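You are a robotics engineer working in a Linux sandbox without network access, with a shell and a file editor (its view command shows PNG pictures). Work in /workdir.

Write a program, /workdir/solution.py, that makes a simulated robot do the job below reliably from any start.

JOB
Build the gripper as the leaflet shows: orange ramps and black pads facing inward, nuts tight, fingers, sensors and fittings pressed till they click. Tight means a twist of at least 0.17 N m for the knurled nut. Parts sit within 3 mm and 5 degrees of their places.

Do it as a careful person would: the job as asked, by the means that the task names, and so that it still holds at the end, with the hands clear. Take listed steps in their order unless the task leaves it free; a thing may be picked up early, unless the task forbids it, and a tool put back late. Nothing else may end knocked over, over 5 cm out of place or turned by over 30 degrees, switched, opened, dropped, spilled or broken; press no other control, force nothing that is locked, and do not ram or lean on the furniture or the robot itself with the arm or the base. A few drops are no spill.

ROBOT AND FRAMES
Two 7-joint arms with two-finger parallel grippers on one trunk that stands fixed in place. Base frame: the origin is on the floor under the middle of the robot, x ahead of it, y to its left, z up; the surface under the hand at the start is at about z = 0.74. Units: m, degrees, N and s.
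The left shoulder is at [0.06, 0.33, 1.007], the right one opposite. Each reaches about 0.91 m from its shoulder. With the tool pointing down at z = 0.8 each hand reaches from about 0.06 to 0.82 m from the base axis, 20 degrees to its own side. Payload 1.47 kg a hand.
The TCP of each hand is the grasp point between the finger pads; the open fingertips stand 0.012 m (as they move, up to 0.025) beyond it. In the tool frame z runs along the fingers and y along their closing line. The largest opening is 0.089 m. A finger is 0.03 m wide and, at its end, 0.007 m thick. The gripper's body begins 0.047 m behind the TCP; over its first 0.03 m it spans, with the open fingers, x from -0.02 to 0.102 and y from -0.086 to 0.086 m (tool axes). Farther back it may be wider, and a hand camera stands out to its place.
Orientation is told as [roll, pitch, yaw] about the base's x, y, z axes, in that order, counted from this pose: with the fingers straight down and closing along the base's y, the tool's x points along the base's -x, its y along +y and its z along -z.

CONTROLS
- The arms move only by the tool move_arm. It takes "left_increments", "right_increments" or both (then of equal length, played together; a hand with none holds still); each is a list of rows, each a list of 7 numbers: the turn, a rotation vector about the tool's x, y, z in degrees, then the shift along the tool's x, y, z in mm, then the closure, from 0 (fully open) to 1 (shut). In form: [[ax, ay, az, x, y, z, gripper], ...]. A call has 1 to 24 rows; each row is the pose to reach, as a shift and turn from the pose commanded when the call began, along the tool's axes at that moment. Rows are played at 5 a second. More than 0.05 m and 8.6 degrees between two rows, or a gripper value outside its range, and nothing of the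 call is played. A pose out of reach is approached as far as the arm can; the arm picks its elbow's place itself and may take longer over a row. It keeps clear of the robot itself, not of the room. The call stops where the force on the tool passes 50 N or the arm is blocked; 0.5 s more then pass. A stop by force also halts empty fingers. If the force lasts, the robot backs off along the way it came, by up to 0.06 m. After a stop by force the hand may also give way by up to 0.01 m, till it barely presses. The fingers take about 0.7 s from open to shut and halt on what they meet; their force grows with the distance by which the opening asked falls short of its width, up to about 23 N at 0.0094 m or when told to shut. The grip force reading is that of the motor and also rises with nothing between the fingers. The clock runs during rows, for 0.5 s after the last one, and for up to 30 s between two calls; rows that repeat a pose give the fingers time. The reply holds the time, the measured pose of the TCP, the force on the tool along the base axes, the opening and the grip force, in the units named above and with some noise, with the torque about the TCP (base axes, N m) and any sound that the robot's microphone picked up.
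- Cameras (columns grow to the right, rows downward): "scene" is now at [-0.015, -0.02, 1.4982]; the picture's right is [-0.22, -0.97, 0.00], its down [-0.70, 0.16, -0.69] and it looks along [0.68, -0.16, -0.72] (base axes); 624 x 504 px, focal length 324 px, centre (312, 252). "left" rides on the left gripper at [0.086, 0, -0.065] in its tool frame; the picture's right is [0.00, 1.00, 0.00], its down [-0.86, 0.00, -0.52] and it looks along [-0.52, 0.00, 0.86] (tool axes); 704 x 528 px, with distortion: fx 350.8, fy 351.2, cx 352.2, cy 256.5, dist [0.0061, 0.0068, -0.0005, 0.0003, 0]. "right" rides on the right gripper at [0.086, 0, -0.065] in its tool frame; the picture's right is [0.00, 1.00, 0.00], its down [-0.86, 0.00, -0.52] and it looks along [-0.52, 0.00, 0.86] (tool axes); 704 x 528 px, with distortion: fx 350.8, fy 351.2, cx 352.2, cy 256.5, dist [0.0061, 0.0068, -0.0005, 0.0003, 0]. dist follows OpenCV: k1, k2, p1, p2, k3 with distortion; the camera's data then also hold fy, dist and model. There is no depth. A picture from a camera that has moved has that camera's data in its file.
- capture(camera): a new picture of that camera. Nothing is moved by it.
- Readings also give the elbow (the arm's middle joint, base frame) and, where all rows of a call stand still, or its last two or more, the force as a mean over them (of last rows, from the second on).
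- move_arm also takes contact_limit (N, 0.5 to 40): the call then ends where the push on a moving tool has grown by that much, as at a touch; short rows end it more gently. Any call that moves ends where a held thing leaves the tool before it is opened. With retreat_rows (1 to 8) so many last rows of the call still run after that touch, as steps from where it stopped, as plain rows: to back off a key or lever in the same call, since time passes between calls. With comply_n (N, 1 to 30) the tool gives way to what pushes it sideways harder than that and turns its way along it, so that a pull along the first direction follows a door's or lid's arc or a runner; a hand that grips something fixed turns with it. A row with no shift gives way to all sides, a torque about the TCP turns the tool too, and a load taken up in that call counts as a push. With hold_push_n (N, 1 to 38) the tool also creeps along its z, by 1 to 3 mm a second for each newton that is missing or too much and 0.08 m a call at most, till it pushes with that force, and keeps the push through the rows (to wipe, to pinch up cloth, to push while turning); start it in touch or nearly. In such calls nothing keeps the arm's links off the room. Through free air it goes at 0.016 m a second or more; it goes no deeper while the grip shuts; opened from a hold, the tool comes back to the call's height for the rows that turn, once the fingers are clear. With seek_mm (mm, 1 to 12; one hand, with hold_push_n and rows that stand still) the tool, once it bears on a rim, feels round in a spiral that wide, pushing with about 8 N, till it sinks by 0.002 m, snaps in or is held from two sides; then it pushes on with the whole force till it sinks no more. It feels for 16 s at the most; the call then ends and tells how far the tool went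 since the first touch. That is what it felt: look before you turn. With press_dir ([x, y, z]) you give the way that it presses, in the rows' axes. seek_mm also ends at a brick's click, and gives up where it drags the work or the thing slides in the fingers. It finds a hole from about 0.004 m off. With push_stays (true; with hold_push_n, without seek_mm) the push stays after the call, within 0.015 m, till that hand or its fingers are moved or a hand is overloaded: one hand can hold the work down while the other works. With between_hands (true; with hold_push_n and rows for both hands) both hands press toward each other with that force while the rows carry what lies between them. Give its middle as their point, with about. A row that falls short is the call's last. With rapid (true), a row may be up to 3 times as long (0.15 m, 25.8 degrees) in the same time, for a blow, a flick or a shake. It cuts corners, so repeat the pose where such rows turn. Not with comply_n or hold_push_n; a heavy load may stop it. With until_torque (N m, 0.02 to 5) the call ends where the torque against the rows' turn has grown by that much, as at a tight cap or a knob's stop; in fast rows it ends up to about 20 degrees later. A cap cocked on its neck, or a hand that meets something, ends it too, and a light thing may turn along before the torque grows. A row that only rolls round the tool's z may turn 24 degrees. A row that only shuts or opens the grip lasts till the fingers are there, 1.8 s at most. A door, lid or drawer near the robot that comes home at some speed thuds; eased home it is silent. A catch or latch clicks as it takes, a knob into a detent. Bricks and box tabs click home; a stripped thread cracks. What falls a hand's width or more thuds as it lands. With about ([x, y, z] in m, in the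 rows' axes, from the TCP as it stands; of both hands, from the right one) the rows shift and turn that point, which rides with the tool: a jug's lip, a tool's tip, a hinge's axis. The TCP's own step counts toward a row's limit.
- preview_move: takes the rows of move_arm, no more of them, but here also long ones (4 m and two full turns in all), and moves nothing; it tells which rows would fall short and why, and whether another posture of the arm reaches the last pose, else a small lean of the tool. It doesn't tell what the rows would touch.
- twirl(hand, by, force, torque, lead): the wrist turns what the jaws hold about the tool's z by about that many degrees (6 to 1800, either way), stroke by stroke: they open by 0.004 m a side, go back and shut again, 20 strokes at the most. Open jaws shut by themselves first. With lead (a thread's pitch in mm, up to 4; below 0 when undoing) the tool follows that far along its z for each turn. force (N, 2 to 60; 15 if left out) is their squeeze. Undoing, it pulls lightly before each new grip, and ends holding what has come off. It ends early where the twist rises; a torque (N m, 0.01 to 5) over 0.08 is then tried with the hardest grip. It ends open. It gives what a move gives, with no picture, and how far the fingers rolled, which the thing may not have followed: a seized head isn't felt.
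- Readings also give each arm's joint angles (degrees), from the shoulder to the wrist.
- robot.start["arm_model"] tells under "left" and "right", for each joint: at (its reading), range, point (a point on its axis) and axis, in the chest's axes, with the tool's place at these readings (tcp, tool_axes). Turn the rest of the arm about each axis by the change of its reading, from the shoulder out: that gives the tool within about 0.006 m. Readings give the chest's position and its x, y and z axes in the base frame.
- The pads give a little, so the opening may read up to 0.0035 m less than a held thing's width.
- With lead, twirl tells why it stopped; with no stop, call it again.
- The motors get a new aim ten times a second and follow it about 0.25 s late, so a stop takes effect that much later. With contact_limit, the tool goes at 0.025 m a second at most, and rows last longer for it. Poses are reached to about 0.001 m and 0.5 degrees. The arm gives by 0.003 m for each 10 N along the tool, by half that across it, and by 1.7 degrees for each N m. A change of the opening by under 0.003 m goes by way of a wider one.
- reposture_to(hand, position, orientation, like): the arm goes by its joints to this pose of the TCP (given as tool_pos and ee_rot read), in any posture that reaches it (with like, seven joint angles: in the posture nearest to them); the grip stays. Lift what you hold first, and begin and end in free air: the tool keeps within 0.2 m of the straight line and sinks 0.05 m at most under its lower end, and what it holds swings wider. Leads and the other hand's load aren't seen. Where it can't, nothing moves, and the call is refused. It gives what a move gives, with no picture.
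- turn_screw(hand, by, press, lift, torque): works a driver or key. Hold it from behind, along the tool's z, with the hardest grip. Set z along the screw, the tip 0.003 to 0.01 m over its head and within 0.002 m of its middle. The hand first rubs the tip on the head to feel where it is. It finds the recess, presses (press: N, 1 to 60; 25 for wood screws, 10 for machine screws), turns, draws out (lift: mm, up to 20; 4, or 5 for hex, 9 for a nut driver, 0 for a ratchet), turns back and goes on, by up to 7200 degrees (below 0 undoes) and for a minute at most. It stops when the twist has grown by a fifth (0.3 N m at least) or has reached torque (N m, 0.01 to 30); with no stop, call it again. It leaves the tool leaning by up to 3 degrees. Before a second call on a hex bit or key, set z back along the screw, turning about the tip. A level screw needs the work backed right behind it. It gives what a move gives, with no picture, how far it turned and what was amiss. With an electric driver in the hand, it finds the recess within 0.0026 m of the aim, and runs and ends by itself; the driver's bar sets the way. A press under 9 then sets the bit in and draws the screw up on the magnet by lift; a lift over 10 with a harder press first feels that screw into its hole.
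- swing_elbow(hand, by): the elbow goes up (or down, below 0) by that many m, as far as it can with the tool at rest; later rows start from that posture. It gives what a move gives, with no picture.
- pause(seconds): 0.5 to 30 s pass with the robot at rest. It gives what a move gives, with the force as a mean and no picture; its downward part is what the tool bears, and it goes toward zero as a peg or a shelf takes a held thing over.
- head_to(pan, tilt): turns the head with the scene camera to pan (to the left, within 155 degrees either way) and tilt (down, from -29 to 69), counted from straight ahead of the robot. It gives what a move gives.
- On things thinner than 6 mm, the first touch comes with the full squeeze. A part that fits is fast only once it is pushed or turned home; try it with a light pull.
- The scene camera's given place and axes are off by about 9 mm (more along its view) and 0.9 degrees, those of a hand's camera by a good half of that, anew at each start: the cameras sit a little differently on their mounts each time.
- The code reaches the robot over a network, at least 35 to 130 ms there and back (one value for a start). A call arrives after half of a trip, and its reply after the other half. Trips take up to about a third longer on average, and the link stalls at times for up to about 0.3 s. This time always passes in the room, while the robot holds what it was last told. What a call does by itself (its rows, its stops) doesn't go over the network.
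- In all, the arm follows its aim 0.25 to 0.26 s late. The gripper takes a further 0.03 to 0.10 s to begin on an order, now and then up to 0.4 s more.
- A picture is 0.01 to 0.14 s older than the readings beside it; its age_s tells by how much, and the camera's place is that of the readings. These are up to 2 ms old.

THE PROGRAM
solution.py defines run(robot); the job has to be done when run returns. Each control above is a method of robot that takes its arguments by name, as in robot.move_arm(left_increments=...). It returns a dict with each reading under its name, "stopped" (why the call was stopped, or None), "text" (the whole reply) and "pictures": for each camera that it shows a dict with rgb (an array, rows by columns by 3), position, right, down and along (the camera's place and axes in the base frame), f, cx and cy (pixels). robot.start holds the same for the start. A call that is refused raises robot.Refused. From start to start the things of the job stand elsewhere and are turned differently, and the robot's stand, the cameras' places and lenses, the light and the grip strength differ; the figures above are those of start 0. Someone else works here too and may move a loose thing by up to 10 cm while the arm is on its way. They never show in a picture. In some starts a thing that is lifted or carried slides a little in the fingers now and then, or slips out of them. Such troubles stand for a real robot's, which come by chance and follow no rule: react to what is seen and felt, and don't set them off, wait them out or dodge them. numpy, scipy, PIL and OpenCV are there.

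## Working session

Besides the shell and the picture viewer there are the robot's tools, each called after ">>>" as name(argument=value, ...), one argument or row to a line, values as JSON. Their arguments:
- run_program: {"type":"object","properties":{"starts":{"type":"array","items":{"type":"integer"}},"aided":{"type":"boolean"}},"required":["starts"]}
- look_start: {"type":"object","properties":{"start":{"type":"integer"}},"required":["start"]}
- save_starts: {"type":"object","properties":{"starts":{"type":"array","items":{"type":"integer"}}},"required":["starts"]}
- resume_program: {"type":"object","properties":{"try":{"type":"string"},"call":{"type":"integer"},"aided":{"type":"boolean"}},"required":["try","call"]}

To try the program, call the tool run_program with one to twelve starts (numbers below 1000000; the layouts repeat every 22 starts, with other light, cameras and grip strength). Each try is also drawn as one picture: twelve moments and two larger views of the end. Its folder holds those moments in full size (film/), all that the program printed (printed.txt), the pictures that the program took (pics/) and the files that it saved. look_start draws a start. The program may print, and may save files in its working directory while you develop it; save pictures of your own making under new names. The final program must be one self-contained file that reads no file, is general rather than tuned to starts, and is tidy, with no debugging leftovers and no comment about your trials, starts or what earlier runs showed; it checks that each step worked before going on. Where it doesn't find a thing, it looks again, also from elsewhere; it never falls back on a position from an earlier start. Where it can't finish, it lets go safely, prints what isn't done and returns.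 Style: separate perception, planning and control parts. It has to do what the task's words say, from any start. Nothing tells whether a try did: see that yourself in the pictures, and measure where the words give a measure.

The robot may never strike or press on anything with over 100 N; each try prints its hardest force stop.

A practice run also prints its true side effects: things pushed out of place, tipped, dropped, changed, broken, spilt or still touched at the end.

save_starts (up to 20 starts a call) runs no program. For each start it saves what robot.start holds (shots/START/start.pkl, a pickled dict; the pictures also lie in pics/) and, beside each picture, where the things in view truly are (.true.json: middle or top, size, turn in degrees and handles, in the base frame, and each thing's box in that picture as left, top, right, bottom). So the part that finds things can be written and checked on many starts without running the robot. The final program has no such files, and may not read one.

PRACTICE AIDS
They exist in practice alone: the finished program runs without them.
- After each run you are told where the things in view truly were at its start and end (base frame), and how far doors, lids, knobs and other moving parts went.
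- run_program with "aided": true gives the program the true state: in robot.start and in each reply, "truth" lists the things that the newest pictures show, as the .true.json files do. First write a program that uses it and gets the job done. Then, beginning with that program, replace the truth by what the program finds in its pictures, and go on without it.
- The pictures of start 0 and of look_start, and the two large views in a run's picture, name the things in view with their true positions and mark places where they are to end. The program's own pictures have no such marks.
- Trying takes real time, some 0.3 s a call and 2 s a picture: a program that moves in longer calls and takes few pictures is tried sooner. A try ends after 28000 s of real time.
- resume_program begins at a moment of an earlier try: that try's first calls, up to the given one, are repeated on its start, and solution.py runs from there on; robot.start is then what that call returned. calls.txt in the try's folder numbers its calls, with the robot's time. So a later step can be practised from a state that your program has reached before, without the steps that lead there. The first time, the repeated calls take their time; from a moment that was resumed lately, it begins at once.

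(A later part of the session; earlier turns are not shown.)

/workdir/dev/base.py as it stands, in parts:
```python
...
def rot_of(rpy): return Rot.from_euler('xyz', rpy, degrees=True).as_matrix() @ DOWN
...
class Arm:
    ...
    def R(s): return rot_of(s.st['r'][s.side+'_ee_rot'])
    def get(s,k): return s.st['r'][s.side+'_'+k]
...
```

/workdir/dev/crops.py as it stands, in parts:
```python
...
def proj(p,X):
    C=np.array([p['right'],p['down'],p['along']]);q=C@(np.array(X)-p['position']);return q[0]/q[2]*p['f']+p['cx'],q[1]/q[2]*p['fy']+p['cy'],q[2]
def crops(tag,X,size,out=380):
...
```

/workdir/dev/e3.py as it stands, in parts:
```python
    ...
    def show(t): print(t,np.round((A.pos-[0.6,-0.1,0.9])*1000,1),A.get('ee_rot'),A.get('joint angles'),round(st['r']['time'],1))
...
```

View /workdir/v/a.png

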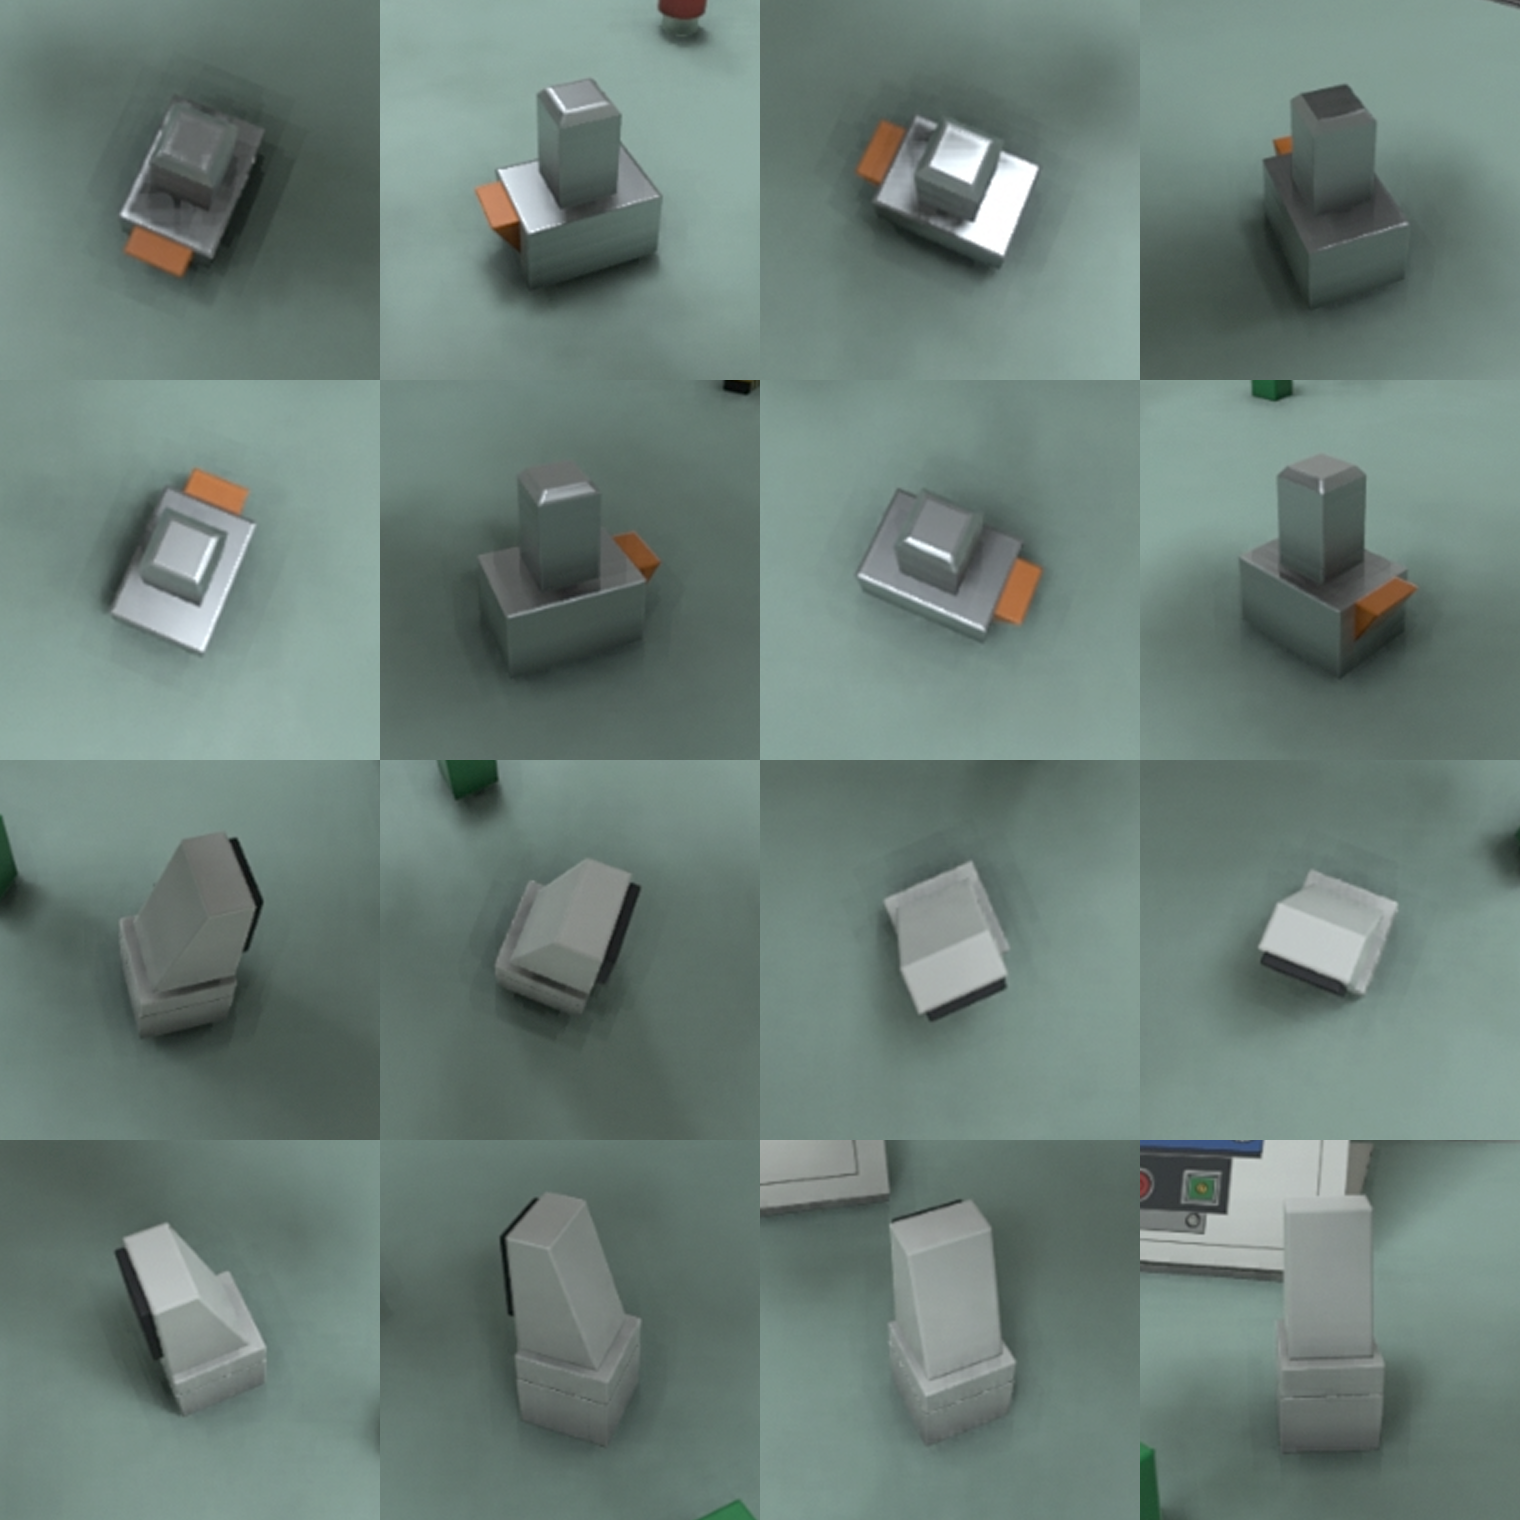

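View /workdir/v/b.png

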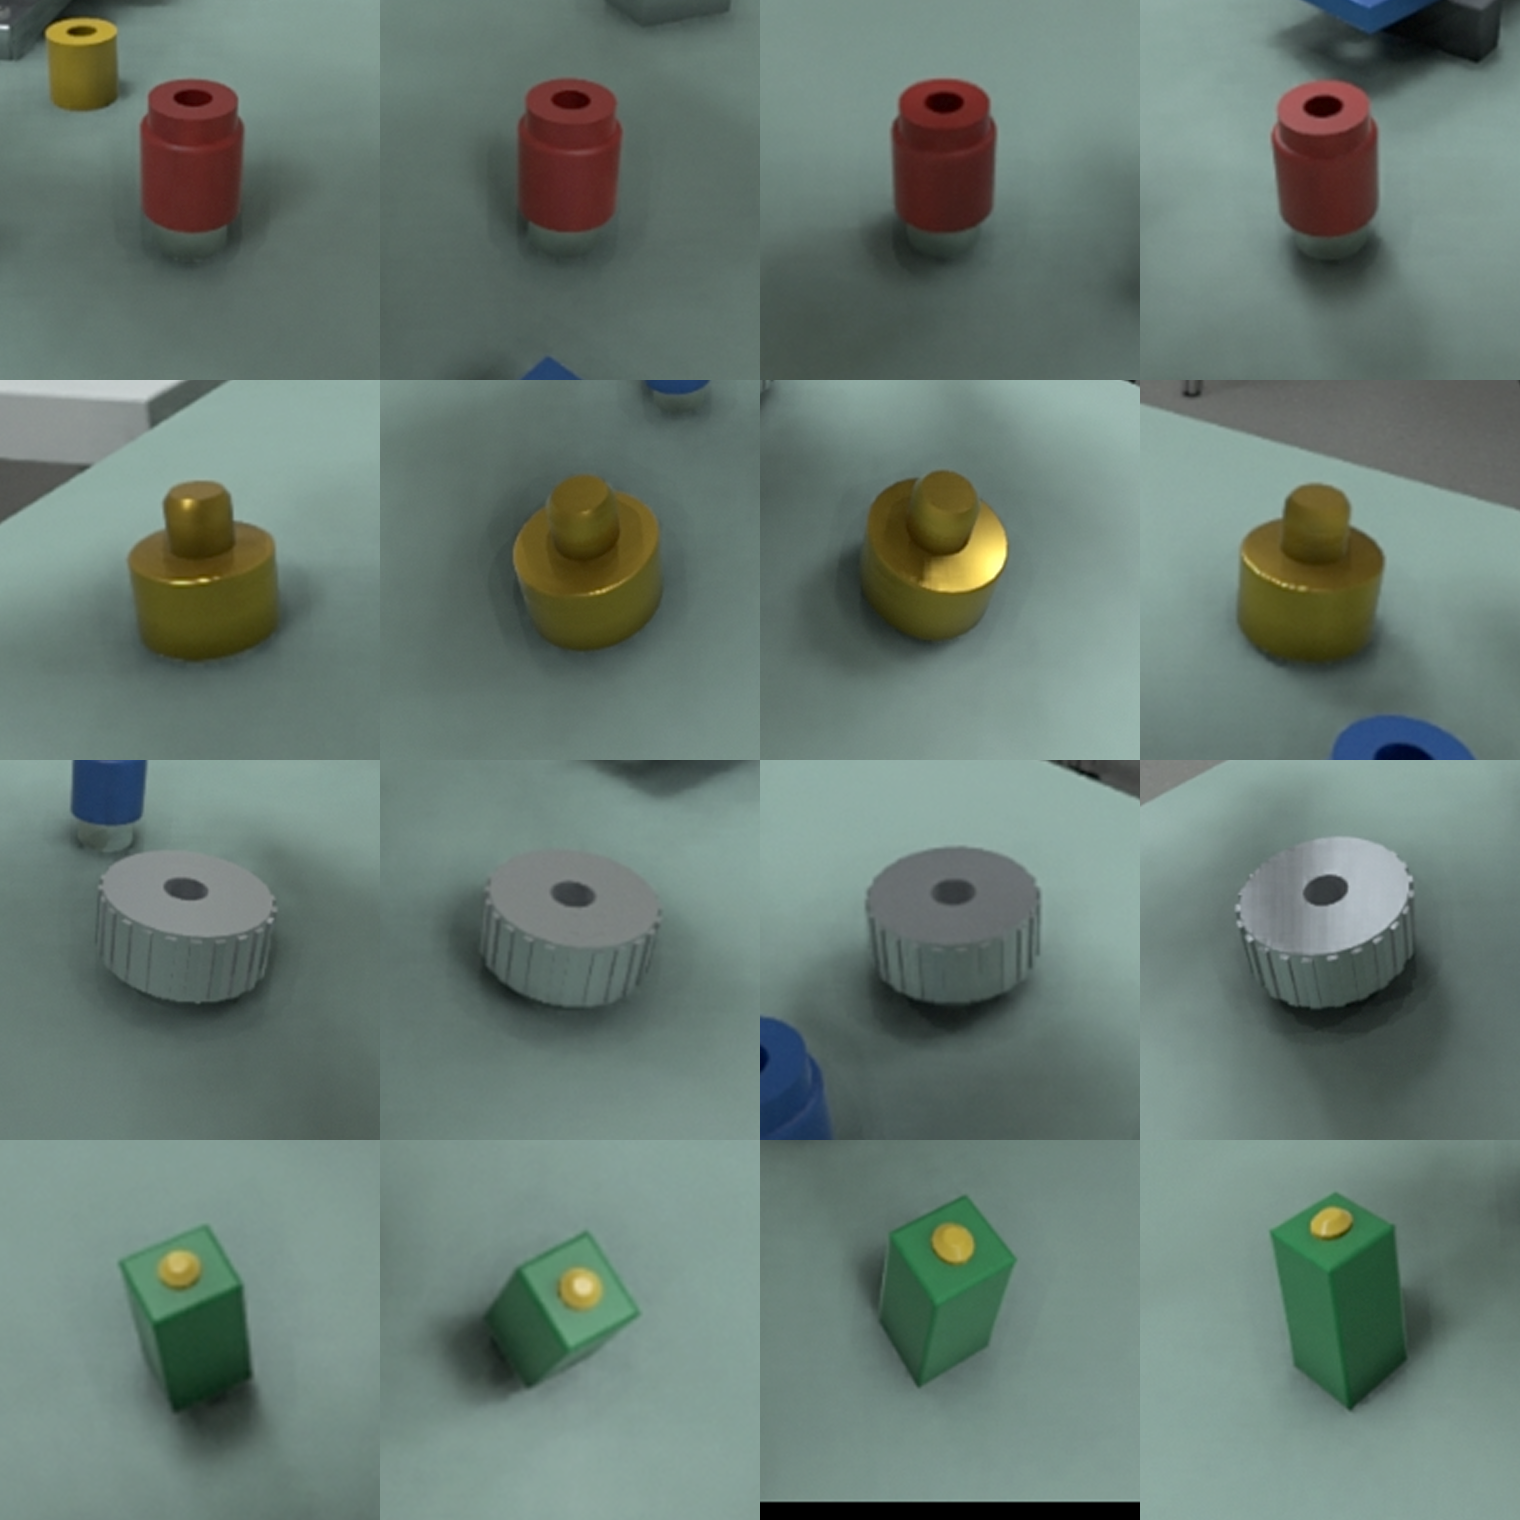

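```bash
mkdir -p /workdir/src; cd /workdir; cat > src/a_head.py <<'E'
"""Builds the parallel gripper of the leaflet with a two-armed robot.

Parts of this file: geometry, models of the kit, perception, planning, control, and the job itself.
Lengths are in mm and angles in degrees, except where the robot is called.
"""
import itertools
from dataclasses import dataclass, field

import cv2
import numpy as np
from scipy.optimize import least_squares
from scipy.spatial import ConvexHull
from scipy.spatial.transform import Rotation

E
cat > src/b_geometry.py <<'E'

# ======================================================================================================================
# Geometry
# ======================================================================================================================

X, Y, Z = np.eye(3)


def unit(v):
    v = np.asarray(v, float)
    return v / np.maximum(np.linalg.norm(v, axis=-1, keepdims=True), 1e-12)


def turn(axis, degrees=1.0):
    """The rotation about an axis; the axis' length multiplies the angle."""
    return cv2.Rodrigues(np.radians(np.asarray(axis, float) * degrees))[0]


def turn_vector(rotation):
    return Rotation.from_matrix(rotation).as_rotvec(degrees=True)


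def frame(position=(0, 0, 0), rotation=None):
    pose = np.eye(4)
    pose[:3, 3] = position
    if rotation is not None:
        pose[:3, :3] = rotation
    return pose


def inverse(pose):
    return frame(-pose[:3, :3].T @ pose[:3, 3], pose[:3, :3].T)


def carry(pose, points):
    return np.asarray(points, float) @ pose[:3, :3].T + pose[:3, 3]


def shifted(pose, by):
    return frame(pose[:3, 3] + by, pose[:3, :3])


def nudged(pose, step):
    """The pose shifted by step[:3] and turned about its own origin by step[3:], both in the outer axes."""
    return frame(pose[:3, 3] + step[:3], turn(step[3:]) @ pose[:3, :3])


def gap_between(a, b):
    """Distance and angle between two poses."""
    return np.linalg.norm(a[:3, 3] - b[:3, 3]), np.linalg.norm(turn_vector(a[:3, :3] @ b[:3, :3].T))


def blend(a, b, share):
    rotation = turn(turn_vector(b[:3, :3] @ a[:3, :3].T), share) @ a[:3, :3]
    return frame(a[:3, 3] + share * (b[:3, 3] - a[:3, 3]), rotation)


def angle_between(a, b):
    return np.degrees(np.arccos(np.clip(unit(a) @ unit(b), -1, 1)))


def bearing(vector):
    return np.degrees(np.arctan2(vector[1], vector[0]))


def wrapped(degrees, period=360.0):
    return (degrees + period / 2) % period - period / 2


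def circle_points(radius, z, x=0.0, y=0.0, count=20):
    angles = np.arange(count) * 2 * np.pi / count
    return np.c_[x + radius * np.cos(angles), y + radius * np.sin(angles), np.full(count, float(z))]


def rectangle_points(xs, ys, z):
    return np.array([(xs[0], ys[0], z), (xs[1], ys[0], z), (xs[1], ys[1], z), (xs[0], ys[1], z)], float)


class Solid:
    """A convex piece of a thing. A round one keeps (x, y, radius, low, high) in `drum`."""

    def __init__(self, points, colour="steel", drum=None):
        self.points, self.colour, self.drum = np.asarray(points, float), colour, drum
        self.planes = np.unique(ConvexHull(self.points).equations.round(5), axis=0)

    def corners(self):
        """The sharp edges, as pairs of points."""
        on = np.abs(self.points @ self.planes[:, :3].T + self.planes[:, 3]) < 0.01
        pairs = itertools.combinations(range(len(self.points)), 2)
        return [(self.points[i], self.points[j]) for i, j in pairs if (on[i] & on[j]).sum() >= 2]

    def distance(self, points):
        """A lower bound of the distance of points from the solid; below zero inside."""
        return (points @ self.planes[:, :3].T + self.planes[:, 3]).max(axis=-1)

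    def entry(self, starts, ways, shrink=0.0):
        """Where the rays start + t * way, t from 0 to 1, enter the solid; infinite where they miss it."""
        depth = -(starts @ self.planes[:, :3].T + self.planes[:, 3] + shrink)
        rate = ways @ self.planes[:, :3].T
        rate[np.abs(rate) < 1e-9] = 1e-9
        t = depth / rate
        enter, leave = np.where(rate < 0, t, 0).max(axis=1), np.where(rate > 0, t, 1).min(axis=1)
        return np.where(np.maximum(enter, 0) < np.minimum(leave, 1), enter, np.inf)


def box(xs, ys, zs, colour="steel"):
    return Solid(list(itertools.product(xs, ys, zs)), colour)


def drum(radius, zs, colour="steel", x=0.0, y=0.0):
    return Solid(np.vstack([circle_points(radius, z, x, y) for z in zs]), colour, (x, y, radius, *zs))


def both(value):
    return -value, value


def line_mark(a, b, spacing, bright=(0, 0, 0)):
    """Samples of a straight edge: rows of point, tangent and the way to its brighter side (zero if unknown)."""
    count = max(1, int(round(np.linalg.norm(b - a) / spacing)))
    share = 0.08 + 0.84 * (np.arange(count)[:, None] + 0.5) / count
    return np.c_[a + share * (b - a), np.tile(unit(b - a), (count, 1)), np.tile(bright, (count, 1))]


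def circle_mark(radius, z, x=0.0, y=0.0, spacing=2.0, brighter_outside=0):
    points = circle_points(radius, z, x, y, max(12, int(2 * np.pi * radius / spacing)))
    outward = unit(points - (x, y, z))
    return np.c_[points, np.cross(Z, outward), brighter_outside * outward]


def rectangle_marks(xs, ys, z, spacing=2.0, brighter_outside=0):
    corners = rectangle_points(sorted(xs), sorted(ys), z)
    sides = zip(corners, np.roll(corners, -1, axis=0))
    return [line_mark(a, b, spacing, brighter_outside * np.cross(unit(b - a), Z)) for a, b in sides]


class Shape:
    """A rigid thing: convex solids, and the edges by which it is known in a picture."""

    def __init__(self, solids, marks=(), outlined=None, spacing=2.0):
        self.solids, self.spacing = list(solids), spacing
        outlined = self.solids if outlined is None else outlined
        self.drums = [solid.drum for solid in outlined if solid.drum]
        self.marks = list(marks)
        for solid in outlined:
            if solid.drum:
                x, y, radius, *heights = solid.drum
                self.marks += [circle_mark(radius, z, x, y, spacing) for z in heights]
            else:
                self.marks += [line_mark(a, b, spacing) for a, b in solid.corners() if np.linalg.norm(a - b) > 3.5]
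        self.samples = np.vstack(self.marks) if self.marks else np.zeros((0, 9))
        self.points = np.vstack([solid.points for solid in self.solids])
        self.middle = (self.points.min(axis=0) + self.points.max(axis=0)) / 2
        self.radius = np.linalg.norm(self.points - self.middle, axis=1).max()

    def edges(self, eye):
        """The edge samples that an eye at this point sees, with the flanks of round pieces."""
        samples = [self.samples]
        for x, y, radius, low, high in self.drums:
            distance = np.hypot(eye[0] - x, eye[1] - y)
            if distance > 1.5 * radius:
                for angle in np.arctan2(eye[1] - y, eye[0] - x) + np.array(both(np.arccos(radius / distance))):
                    foot = np.array([x + radius * np.cos(angle), y + radius * np.sin(angle), low])
                    samples.append(line_mark(foot, foot + (high - low) * Z, self.spacing))
        samples = np.vstack(samples)
        return samples[~self.hides(samples[:, :3], eye, 0.15)]

    def hides(self, points, eye, shrink=0.0):
        ways = eye - points
        hidden = np.zeros(len(points), bool)
        nearest = np.clip(((self.middle - points) * ways).sum(axis=1) / (ways * ways).sum(axis=1), 0, 1)
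        near = np.linalg.norm(points + nearest[:, None] * ways - self.middle, axis=1) < self.radius - min(shrink, 0)
        if near.any():
            for solid in self.solids:
                hidden[near] |= np.isfinite(solid.entry(points[near], ways[near], shrink))
        return hidden

    def distance(self, points):
        return np.min([solid.distance(points) for solid in self.solids], axis=0)

E
cat > src/c_models.py <<'E'

# ======================================================================================================================
# Models of the kit
# ======================================================================================================================

STUD_Y, JAW_Y, FITTING_Y, SENSOR_Y, SOCKET_X = 76.0, 32.0, 19.0, 56.0, -40.0
DECK, LEDGE = 52.0, 44.0


def body_shape():
    """The gripper body. Its origin is on the table under the piston; the sockets' ledge lies toward -x."""
    deck, ledge = box(both(22), both(88), (26, DECK), "black"), box((-54, -22), both(72), (22, LEDGE), "black")
    solids = [deck, ledge, box((-65, 39), both(60), (0, 10)), drum(30, (10, 26), "black", x=-13)]
    marks = rectangle_marks(both(22), both(88), DECK - 0.3, 6) + rectangle_marks((-54, -22), both(72), LEDGE - 0.3, 6)[::1]
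    marks.append(circle_mark(14, 57, brighter_outside=-1))
    solids.append(drum(14, (DECK, 57)))
    for side in (-1, 1):
        pocket, socket = (side * JAW_Y - 18, side * JAW_Y + 18), (side * SENSOR_Y - 10.7, side * SENSOR_Y + 10.7)
        across = (SOCKET_X - 9.6, SOCKET_X + 9.6)
        marks += rectangle_marks(both(13.7), pocket, 57, 2.5, -1) + rectangle_marks(across, socket, 51, 2.5, -1)
        marks.append(circle_mark(9.7, 51, SOCKET_X, side * FITTING_Y, brighter_outside=-1))
        solids += [box(both(13.7), pocket, (DECK, 57)), box(across, socket, (LEDGE, 51)),
                   drum(9.7, (LEDGE, 51), x=SOCKET_X, y=side * FITTING_Y), drum(3, (DECK, 87), y=side * STUD_Y)]
    return Shape(solids, marks, outlined=[])


def jaw_shape():
    """The ramp points along +x."""
    ramp = Solid([(x, y, z) for x, z in ((14, 5), (14, 14), (20, 14)) for y in both(6)], "orange")
    post = box(both(6), both(6), (14, 35))
    tip = Solid(np.vstack([rectangle_points(both(6), both(6), 35), rectangle_points(both(4), both(4), 37)]))
    return Shape([box(both(14), both(10), (0, 14)), post, tip, ramp])


def finger_shape():
    """The pad looks along +x."""
    blade = Solid([(x, y, z) for x, z in ((-10, 20), (10, 20), (10, 52), (1, 52)) for y in both(8)], "white")
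    return Shape([box(both(11), both(11), (0, 20), "white"), blade, box((10, 12), both(7), (34, 51), "black")])


def fitting_shape(colour):
    solids = [drum(6, (0, 7)), drum(8, (7, 21), colour), drum(6.5, (21, 26), colour)]
    return Shape(solids, [circle_mark(3, 26, brighter_outside=1)], outlined=solids[1:])


def bar_shape():
    """Its length lies along y."""
    marks = [circle_mark(6, 6)]
    for side in (-1, 1):
        marks += [circle_mark(3.8, 6, y=side * STUD_Y)] + rectangle_marks(both(7.5), (side * JAW_Y - 7.5, side * JAW_Y + 7.5), 6)
    return Shape([box(both(18), both(88), (0, 6), "blue")], marks, spacing=4)

SHAPES = dict(jaw=jaw_shape(), finger=finger_shape(), red=fitting_shape('red'), blue=fitting_shape('blue'), bar=bar_shape(),
  piston=Shape([drum(11,(0,14),'yellow'),drum(4.7,(14,23),'yellow')]), bush=Shape([drum(8,(0,16),'yellow')],[circle_mark(3.5,16,brighter_outside=1)]),
  nut=Shape([drum(12.3,(4,16)),drum(6,(0,4))],[circle_mark(3,16)]), sensor=Shape([box(both(6),both(7),(0,26),'green'),drum(2.7,(26,27),'yellow')]))
E
cat > src/d_vision.py <<'E'

# ======================================================================================================================
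# Perception: pictures and edge fitting
# ======================================================================================================================


class View:
    """A picture with its camera. `mount` holds the correction of the camera's stated pose."""

    def __init__(self, picture, mount):
        self.rgb, self.mount = picture["rgb"], mount
        axes = Rotation.from_matrix(np.array([picture[key] for key in ("right", "down", "along")]).T).as_matrix()
        self.stated = frame(1000 * np.asarray(picture["position"]), axes)
        self.focal = np.array([picture["f"], picture.get("fy", picture["f"])])
        self.centre = np.array([picture["cx"], picture["cy"]])
        self.distortion = np.asarray(picture.get("dist", np.zeros(5)), float)
        self.size = np.array(self.rgb.shape[1::-1])
        self.tones = cv2.GaussianBlur(self.rgb.astype(np.float32), (0, 0), 0.7)

    @property
    def pose(self):
        return self.stated @ self.mount.correction

    def pixels(self, points):
        """Projects points that are given in the camera's axes."""
        x, y = (np.clip(points[:, i] / np.maximum(points[:, 2], 1.0), -3, 3) for i in (0, 1))
        k1, k2, p1, p2, k3 = self.distortion
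        r = np.minimum(x * x + y * y, 2.5)
        radial = 1 + r * (k1 + r * (k2 + r * k3))
        bent = np.c_[x * radial + 2 * p1 * x * y + p2 * (r + 2 * x * x), y * radial + 2 * p2 * x * y + p1 * (r + 2 * y * y)]
        return bent * self.focal + self.centre

    def project(self, points):
        return self.pixels(carry(inverse(self.pose), np.reshape(points, (-1, 3))))

    def rays(self, pixels):
        matrix = np.array([[self.focal[0], 0, self.centre[0]], [0, self.focal[1], self.centre[1]], [0, 0, 1]])
        flat = cv2.undistortPoints(np.asarray(pixels, float).reshape(-1, 1, 2), matrix, self.distortion).reshape(-1, 2)
        return np.c_[flat, np.ones(len(flat))] @ self.pose[:3, :3].T

    def on_level(self, pixels, z):
        """The points at height z that these pixels show."""
        eye, rays = self.pose[:3, 3], self.rays(pixels)
        return eye + rays * ((z - eye[2]) / np.minimum(rays[:, 2], -0.05))[:, None]

    def holds(self, pixels, border=3):
        return ((pixels > border) & (pixels < self.size - 1 - border)).all(axis=-1)


@dataclass
class Outline:
    """The visible edge samples of a shape in one view."""
    points: np.ndarray
    pixels: np.ndarray
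    normals: np.ndarray
    signs: np.ndarray


def outline(view, shape, relative, blockers=()):
    """`relative` is the shape's pose in the camera's axes; blockers are (shape, pose in the base frame)."""
    samples = shape.edges(inverse(relative)[:3, 3])
    local = carry(relative, samples[:, :3])
    pixels = view.pixels(local)
    tangents = view.pixels(carry(relative, samples[:, :3] + samples[:, 3:6])) - pixels
    keep = view.holds(pixels) & (local[:, 2] > 20)
    keep &= np.linalg.norm(tangents, axis=1) * local[:, 2] > 0.25 * view.focal[0]
    for blocker, pose in blockers:
        into = inverse(pose) @ view.pose
        keep[keep] = ~blocker.hides(carry(into, local[keep]), into[:3, 3], -0.5)
    samples, pixels, normals = samples[keep], pixels[keep], unit(tangents[keep])[:, ::-1] * (1, -1)
    toward_bright = view.pixels(carry(relative, samples[:, :3] + samples[:, 6:])) - pixels
    return Outline(samples[:, :3], pixels, normals, np.sign((toward_bright * normals).sum(axis=1).round(4)))


def find_edges(view, line, reach):
    """For each sample, the offset along its normal of the likeliest edge within reach (px), and its strength."""
    if not len(line.pixels):
        return np.zeros(0), np.zeros(0)
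    steps = np.arange(-np.ceil(reach) - 1.5, np.ceil(reach) + 1.6, 0.5)
    across = line.pixels[:, None] + steps[:, None] * line.normals[:, None]
    along = line.normals[:, None, ::-1] * (1, -1)
    profile = sum(cv2.remap(view.tones, (across + k * along).astype(np.float32), None, cv2.INTER_CUBIC,
                            borderMode=cv2.BORDER_REPLICATE) for k in (-1, 0, 1)) / 3
    slope = profile[:, 2:] - profile[:, :-2]
    grey = slope.mean(axis=2)
    power = np.sqrt(grey ** 2 + 4 * ((slope - grey[..., None]) ** 2).sum(axis=2))
    power = np.where(line.signs[:, None] * grey < 0, 0, power)
    level = profile.mean(axis=(1, 2))[:, None] + 25
    before, here, after = power[:, :-2], power[:, 1:-1], power[:, 2:]
    offsets = steps[2:-2] + 0.25 * (after - before) / np.maximum(2 * here - before - after, 1e-3)
    strength = np.where((here >= before) & (here > after), here / level, 0)
    appeal = np.sqrt(strength) * np.exp(-0.5 * (np.clip(offsets, -50, 50) / reach) ** 2)
    rows, best = np.arange(len(here)), appeal.argmax(axis=1)
    strength = strength[rows, best]
    return np.where(strength > 0, offsets[rows, best], 0), strength


def trust(strength):
    return np.clip((strength - 0.015) / 0.06, 0, 1)


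def fit_edges(shape, views, relative, spread, blockers=(), reaches=(4, 3, 2, 1.5, 1.2)):
    """Finds the parameters x for which the shape, at relative(x, view), lies on the pictures' edges.

    `spread` tells how far each parameter may be from zero. Returns x, its covariance and the share of the
    visible edges that was found.
    """
    spread = np.asarray(spread, float)
    x, support, normal = np.zeros(len(spread)), 0.0, np.diag(spread ** -2.0)
    for reach in reaches:
        slopes, misses, weights = [], [], []
        for view in views:
            line = outline(view, shape, relative(x, view), list(blockers) + view.own)
            offsets, strength = find_edges(view, line, reach)
            moved = [view.pixels(carry(relative(x + 0.01 * e, view), line.points)) - line.pixels for e in np.eye(len(x))]
            slopes.append(100 * (np.array(moved) * line.normals).sum(axis=2).T)
            misses.append(offsets)
            weights.append(trust(strength))
        slopes, misses, weights = np.vstack(slopes), np.concatenate(misses), np.concatenate(weights)
        if not len(misses):
            break
        step = np.zeros(len(x))
        for scale in reach * np.array([1.0, 0.6, 0.4, 0.3, 0.3]):
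            robust = weights / (1 + ((misses - slopes @ step) / scale) ** 2) / 1.5
            normal = slopes.T @ (robust[:, None] * slopes) + np.diag(spread ** -2.0)
            step = np.linalg.solve(normal, slopes.T @ (robust * misses) - x / spread ** 2)
        x = x + step
        support = float(np.mean(weights * (np.abs(misses - slopes @ step) < 1.0)))
    return x, np.linalg.inv(normal), support

E
cat > dev/lib.py <<'E'
import glob,pickle,os,sys
_src=''.join(open(f).read() for f in sorted(glob.glob('/workdir/src/*.py')))
open('/tmp/allsrc.py','w').write(_src)
exec(compile(_src,'/tmp/allsrc.py','exec'))
def draw(view,items,scale=3,box_=None,gamma=.8,pad=15):
    lines=[outline(view,s,inverse(view.pose)@p) for s,p in items]
    allp=np.vstack([l.pixels for l in lines]+[np.zeros((0,2))])
    if box_ is None:
        if not len(allp): allp=np.array([[300,200.],[400,300]])
        c=(allp.min(0)+allp.max(0))/2;h=(allp.max(0)-allp.min(0)).max()/2+pad;box_=(c[0]-h,c[1]-h,c[0]+h,c[1]+h)
    if scale>20: scale=scale/(box_[2]-box_[0])
    M=np.array([[-scale,0,scale*box_[2]],[0,-scale,scale*box_[3]]],float)
    im=cv2.warpAffine(np.ascontiguousarray(view.rgb[...,::-1]),M,(int(round((box_[2]-box_[0])*scale)),int(round((box_[3]-box_[1])*scale))),flags=cv2.INTER_CUBIC)
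    im=(255*(im/255.)**gamma).astype('u1')
    for p in allp@M[:,:2].T+M[:,2]: cv2.circle(im,(int(p[0]*16),int(p[1]*16)),16,(255,0,255),-1,cv2.LINE_AA,4)
    return im
def grid(ims,n=4):
    ims=list(ims)
    while len(ims)%n: ims.append(np.zeros_like(ims[0]))
    return np.vstack([np.hstack(ims[i:i+n]) for i in range(0,len(ims),n)])
np.set_printoptions(precision=2,suppress=True,linewidth=160)
E
cat > dev/fit1.py <<'E'
exec(open('/workdir/dev/lib.py').read())
class M: correction=frame((0,-1,-9.3),turn([.03,-.12,-.1]))
log=[e for f in ('005','007') for e in pickle.load(open(f'runs/{f}_start7/log.pkl','rb'))]
vs=[View(e['pic'],M) for e in log if e['tag']=='body']
for v in vs: v.own=[]
B=body_shape(); P=frame((629.5,-141.3,740))
for it in range(3):
    C0=M.correction
    rel=lambda x,v: inverse(v.stated@nudged(C0,x[:6]))@nudged(P,x[6:])
    x,cov,s=fit_edges(B,vs,rel,[5]*3+[1]*3+[5]*3+[1]*3,reaches=(8,6,4,3,2,1.2) if it==0 else (2,1.2,1.2))
    M.correction=nudged(C0,x[:6]);P=nudged(P,x[6:])
    print(M.correction[:3,3],turn_vector(M.correction[:3,:3]),P[:3,3],turn_vector(P[:3,:3]),s,np.sqrt(np.diag(cov)))
pickle.dump((M.correction,P),open('dev/cal7.pkl','wb'))
for v in vs:
    x,cov,s=fit_edges(B,[v],lambda x,v:inverse(v.pose)@nudged(P,np.r_[x,0,0,0]),[5]*3,reaches=(2,1.2));print(x,round(s,2))
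cv2.imwrite('v/a.png',grid([draw(v,[(B,P)],800) for v in (vs[1],vs[17],vs[11],vs[22])],2))
E
time python3 dev/fit1.py
```

```text
[-0.21 -1.73 -9.29] [-0.14 -0.06 -0.15] [ 629.03 -141.03  739.78] [-0.06  0.27  0.04] 0.9247097373008728 [0.14 0.16 0.07 0.04 0.04 0.04 0.06 0.03 0.07 0.04 0.07 0.05]
[-0.21 -1.72 -9.29] [-0.14 -0.06 -0.15] [ 629.03 -141.02  739.78] [-0.05  0.27  0.04] 0.9241870045661926 [0.14 0.16 0.07 0.04 0.04 0.04 0.06 0.03 0.07 0.04 0.07 0.05]
[-0.21 -1.72 -9.29] [-0.14 -0.06 -0.15] [ 629.03 -141.02  739.78] [-0.05  0.27  0.04] 0.9240962862968445 [0.14 0.16 0.07 0.04 0.04 0.04 0.06 0.03 0.07 0.04 0.07 0.05]
[ 0.02 -0.02  0.01] 0.86
[ 0.   -0.13 -0.5 ] 0.89
[-0.04  0.01  0.05] 0.94
[ 0.03  0.   -0.05] 0.88
[-0.18 -0.03  0.37] 0.86
[-0.    0.24  0.15] 0.92
[ 0.05 -0.07 -0.14] 0.93
[-0.02 -0.12 -0.06] 0.97
[ 0.   -0.01 -0.03] 0.95
[-0.17  0.09  0.24] 0.97
[ 0.15 -0.09 -0.37] 0.99
[ 0.14 -0.12  0.12] 0.96
[ 0.1  -0.18 -0.14] 0.91
[ 0.15 -0.05 -0.26] 0.96
[-0.06  0.04 -0.33] 0.96
[-0.04 -0.24 -0.01] 0.94
[ 0.13 -0.34 -0.05] 0.96
[-0.47 -0.05  0.12] 0.99
[-0.03  0.1   0.26] 0.9
[-0.37  0.26  0.19] 0.87
[ 0.08  0.17 -0.34] 0.89
[-0.13  0.03  0.03] 0.95
[ 0.04 -0.09  0.06] 0.97
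[-0.18  0.11 -0.03] 0.95
[ 0.05 -0.   -0.09] 0.96
[-0.27  0.15 -0.08] 0.85
[0.04 0.14 0.04] 0.92
[-0.05  0.06 -0.35] 0.94
[ 0.03  0.5  -0.1 ] 0.93
real	0m2.839s
user	0m2.378s
sys	0m0.494s
```

View /workdir/v/a.png

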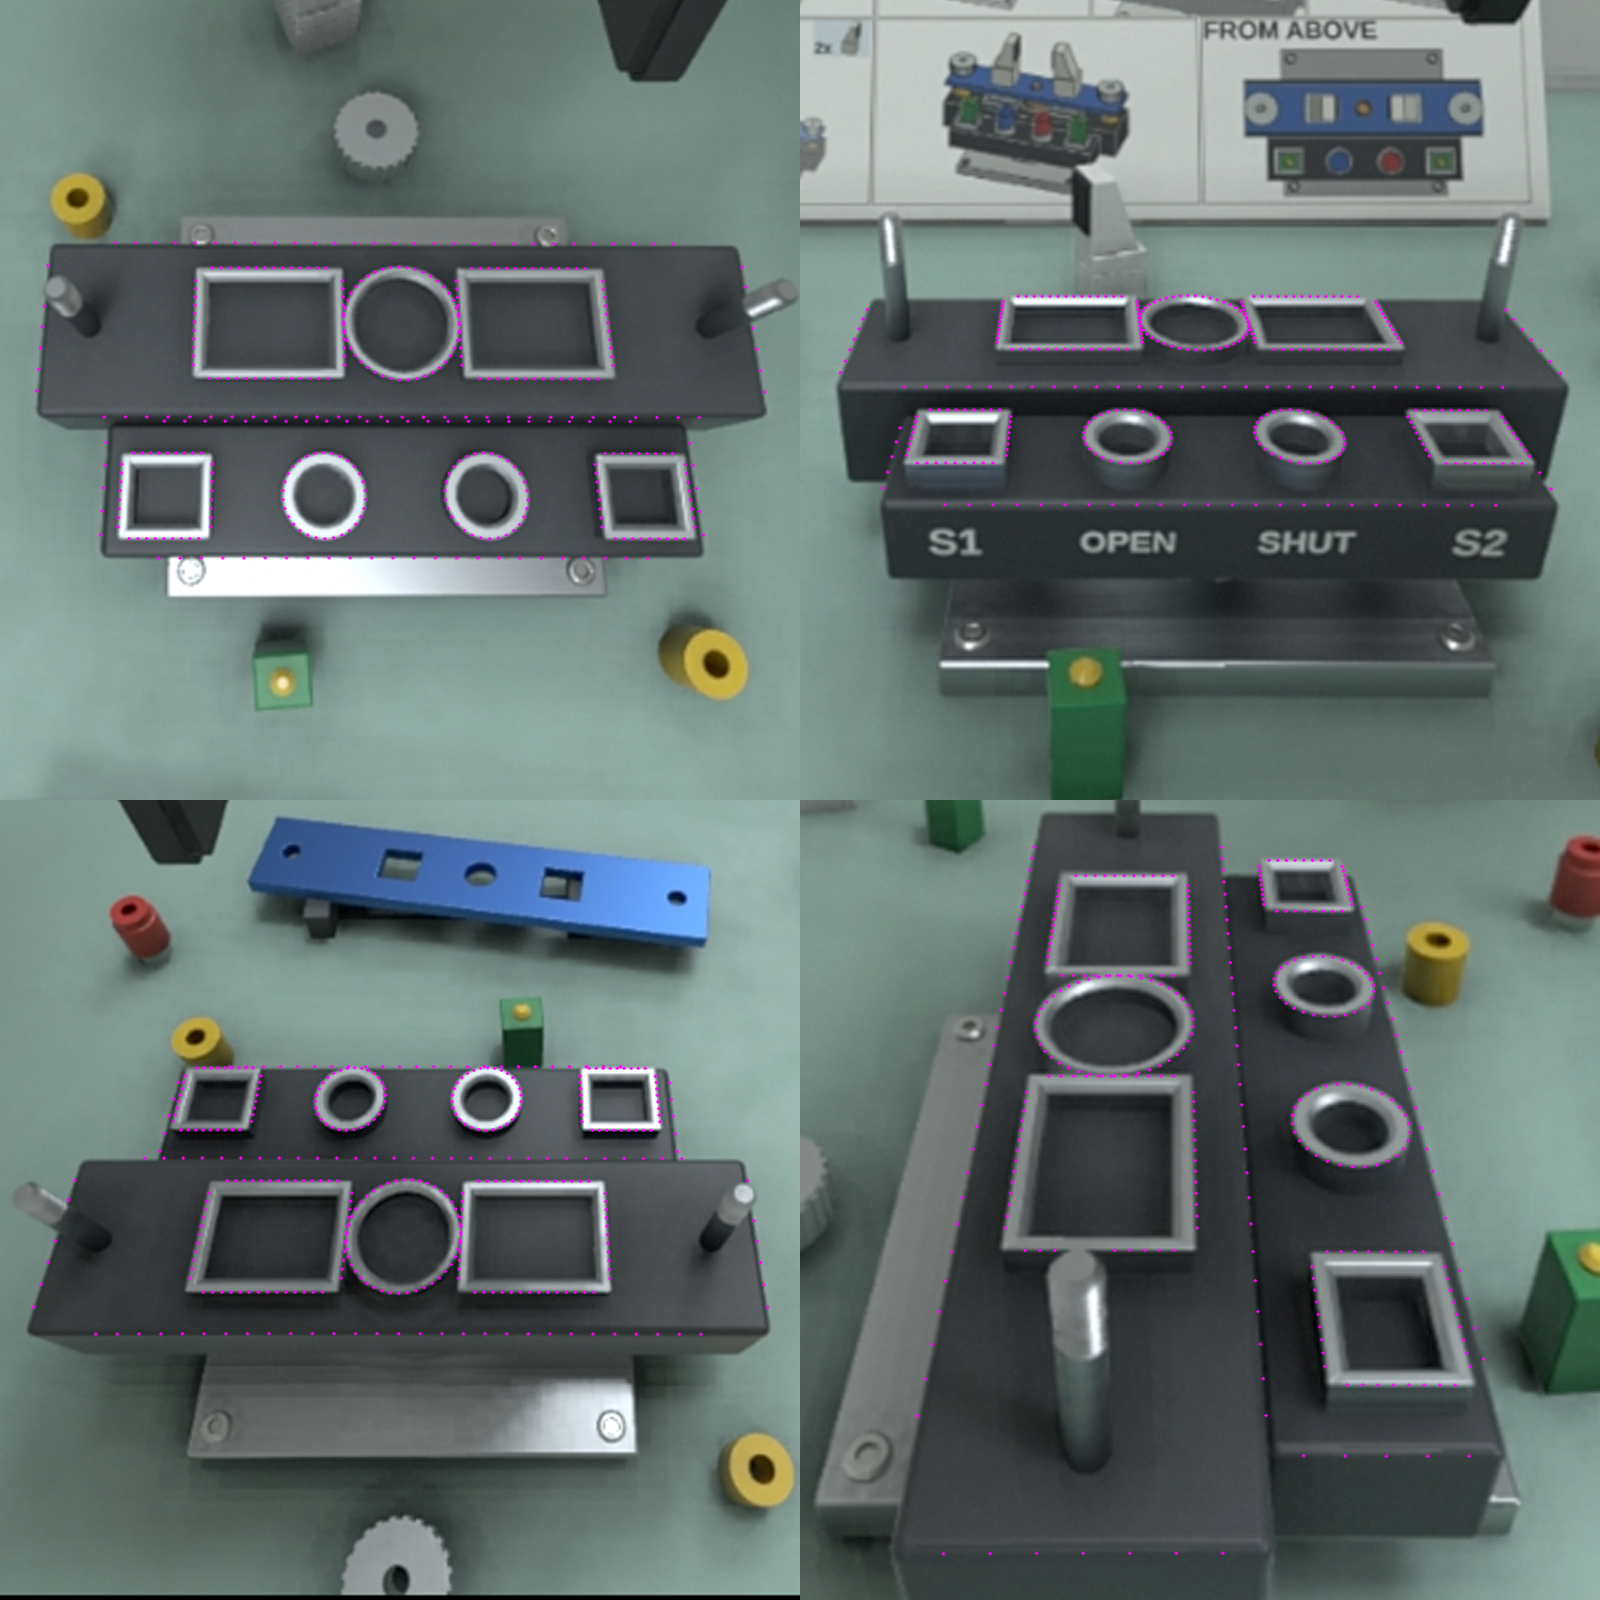

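```bash
cd /workdir; cat > dev/pfit.py <<'E'
exec(open('/workdir/dev/lib.py').read())
def pfit(build,p0,views,place,x0,spread,reaches=(3,2,1.5,1.2,1.2),pspread=2.0,blockers=()):
    """fits named dims p and placement x; derivative by nearest-sample normal displacement"""
    names=list(p0);z=np.r_[[p0[n] for n in names],x0].astype(float);z0=z.copy();n=len(names)
    sp=np.r_[[pspread]*n,spread]
    for reach in reaches:
        S=build(**dict(zip(names,z[:n])))
        Ss=[build(**dict(zip(names,z[:n]+0.03*e))) for e in np.eye(n)]
        J=[];m=[];w=[]
        for v in views:
            rel=place(z[n:],v);L=outline(v,S,rel,list(blockers)+v.own)
            if not len(L.pixels): continue
            o,s=find_edges(v,L,reach);cols=[]
            eye=inverse(rel)[:3,3]
            base=S.edges(eye)
            tan=base[np.linalg.norm(L.points[:,None]-base[None,:,:3],axis=2).argmin(1),3:6]
            for S2 in Ss:
                e2=S2.edges(eye);d=e2[None,:,:3]-L.points[:,None];k=np.linalg.norm(d,axis=2).argmin(1);d=d[np.arange(len(k)),k]
                d=d-tan*(d*tan).sum(1,keepdims=True);d[np.linalg.norm(d,axis=1)>0.1]=0
                cols.append(((v.pixels(carry(rel,L.points+d))-L.pixels)*L.normals).sum(1)/0.03)
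            for e in np.eye(len(z)-n):
                cols.append(((v.pixels(carry(place(z[n:]+.01*e,v),L.points))-L.pixels)*L.normals).sum(1)/.01)
            J.append(np.array(cols).T);m.append(o);w.append(trust(s))
        J=np.vstack(J);m=np.concatenate(m);w=np.concatenate(w);st=np.zeros(len(z))
        for sc in reach*np.array([1,.6,.4,.3,.3]):
            r=w/(1+((m-J@st)/sc)**2);N=J.T@(r[:,None]*J)+np.diag(sp**-2.);st=np.linalg.solve(N,J.T@(r*m)-(z-z0)/sp**2)
        z=z+st
    sd=np.sqrt(np.diag(np.linalg.inv(N)))
    print(' '.join(f'{k}={a:.2f}({b:.2f})' for k,a,b in zip(names,z,sd)),'| x',z[n:],'med',np.median(abs(m)).round(2))
    return dict(zip(names,z[:n])),z[n:]
E
cat > dev/fit2.py <<'E'
exec(open('/workdir/dev/pfit.py').read())
class M: pass
M.correction,P=pickle.load(open('dev/cal7.pkl','rb'));C0=M.correction
P=frame(P[:3,3])
log=[e for f in ('005','007') for e in pickle.load(open(f'runs/{f}_start7/log.pkl','rb'))]
vs=[View(e['pic'],M) for e in log if e['tag']=='body']
for v in vs: v.own=[]
def body(dx,dy,dz,lx,ly,lz,ring,rz,jy,jl,jw,jz,sx,sy,sl,sw,sz,fx,fy,fr,fz,ty,tz,tr,p0,p1,py,pz,db,lb):
    deck, ledge = box(both(dx), both(dy), (db, dz), "black"), box((lx, -22), both(ly), (lb, lz), "black")
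    plate=box((p0, p1), both(py), (0, pz))
    solids = [deck, ledge, plate]
    marks=[circle_mark(ring, rz, brighter_outside=-1)]
    solids.append(drum(ring, (dz, rz)));out=[deck,ledge,plate]
    for side in (-1, 1):
        pocket, socket = (side * jy - jl, side * jy + jl), (side * sy - sl, side * sy + sl)
        across = (sx - sw, sx + sw)
        marks += rectangle_marks(both(jw), pocket, jz, 2.5, -1) + rectangle_marks(across, socket, sz, 2.5, -1)
        marks.append(circle_mark(fr, fz, fx, side * fy, brighter_outside=-1))
        st=drum(tr, (dz, tz), y=side * ty);out.append(st)
        solids += [box(both(jw), pocket, (dz, jz)), box(across, socket, (lz, sz)),drum(fr, (lz, fz), x=fx, y=side * fy), st]
    return Shape(solids, marks, outlined=out,spacing=4)
p0=dict(dx=22,dy=88,dz=52,lx=-54,ly=72,lz=44,ring=14,rz=57,jy=32,jl=18,jw=13.7,jz=57,sx=-40,sy=56,sl=10.7,sw=9.6,sz=51,fx=-40,fy=19,fr=9.7,fz=51,ty=76,tz=86,tr=3,p0=-65,p1=42,py=60,pz=10,db=24,lb=22)
place=lambda x,v: inverse(v.stated@nudged(C0,x[:6]))@nudged(P,x[6:])
p,x=pfit(body,p0,vs,place,np.zeros(12),[5]*3+[1]*3+[5,5,.01,.001,.001,1],reaches=(5,4,3,2,1.2,1.2))
M.correction=nudged(C0,x[:6]);P=nudged(P,x[6:]);print(M.correction[:3,3],P[:3,3])
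pickle.dump((M.correction,P),open('dev/cal7b.pkl','wb'))
B=body(**p)
for v in vs:
    x,cov,s=fit_edges(B,[v],lambda x,v:inverse(v.pose)@nudged(P,np.r_[x,0,0,0]),[5]*3,reaches=(2,1.2));print(x,end='')
cv2.imwrite('v/a.png',grid([draw(v,[(B,P)],700) for v in (vs[17],vs[11],vs[22],vs[25])],2))
# reading vs camera
A=[];b=[];A2=[];b2=[]
from base import rot_of
for e in log:
    if e['side']!='right': continue
    v=View(e['pic'],M);R=rot_of(e['r']['right_ee_rot']);t=np.array(e['r']['right_tool_pos'])*1000
    A.append(np.c_[R,np.eye(3)]);b.append(v.stated[:3,3]-t)
    Rm=Rotation.from_euler('xyz',[-31.15,0,90],degrees=True).as_matrix()
    A2.append(np.c_[R,np.eye(3)]);b2.append(turn_vector(v.stated[:3,:3]@(R@Rm).T))
for A,b in((A,b),(A2,b2)):
    A=np.vstack(A);b=np.concatenate(b);s=np.linalg.lstsq(A,b)[0];print('\n',s,(A@s-b).reshape(-1,3).std(0))
E
cd /workdir; PYTHONPATH=dev python3 dev/fit2.py
```

```text
Traceback (most recent call last):
  File "/workdir/dev/fit2.py", line 1, in <module>
    exec(open('/workdir/dev/pfit.py').read())
    ~~~~^^^^^^^^^^^^^^^^^^^^^^^^^^^^^^^^^^^^^
  File "<string>", line 1, in <module>
  File "<string>", line 4, in <module>
  File "/tmp/allsrc.py", line 9, in <module>
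    import cv2
ModuleNotFoundError: No module named 'cv2'
```

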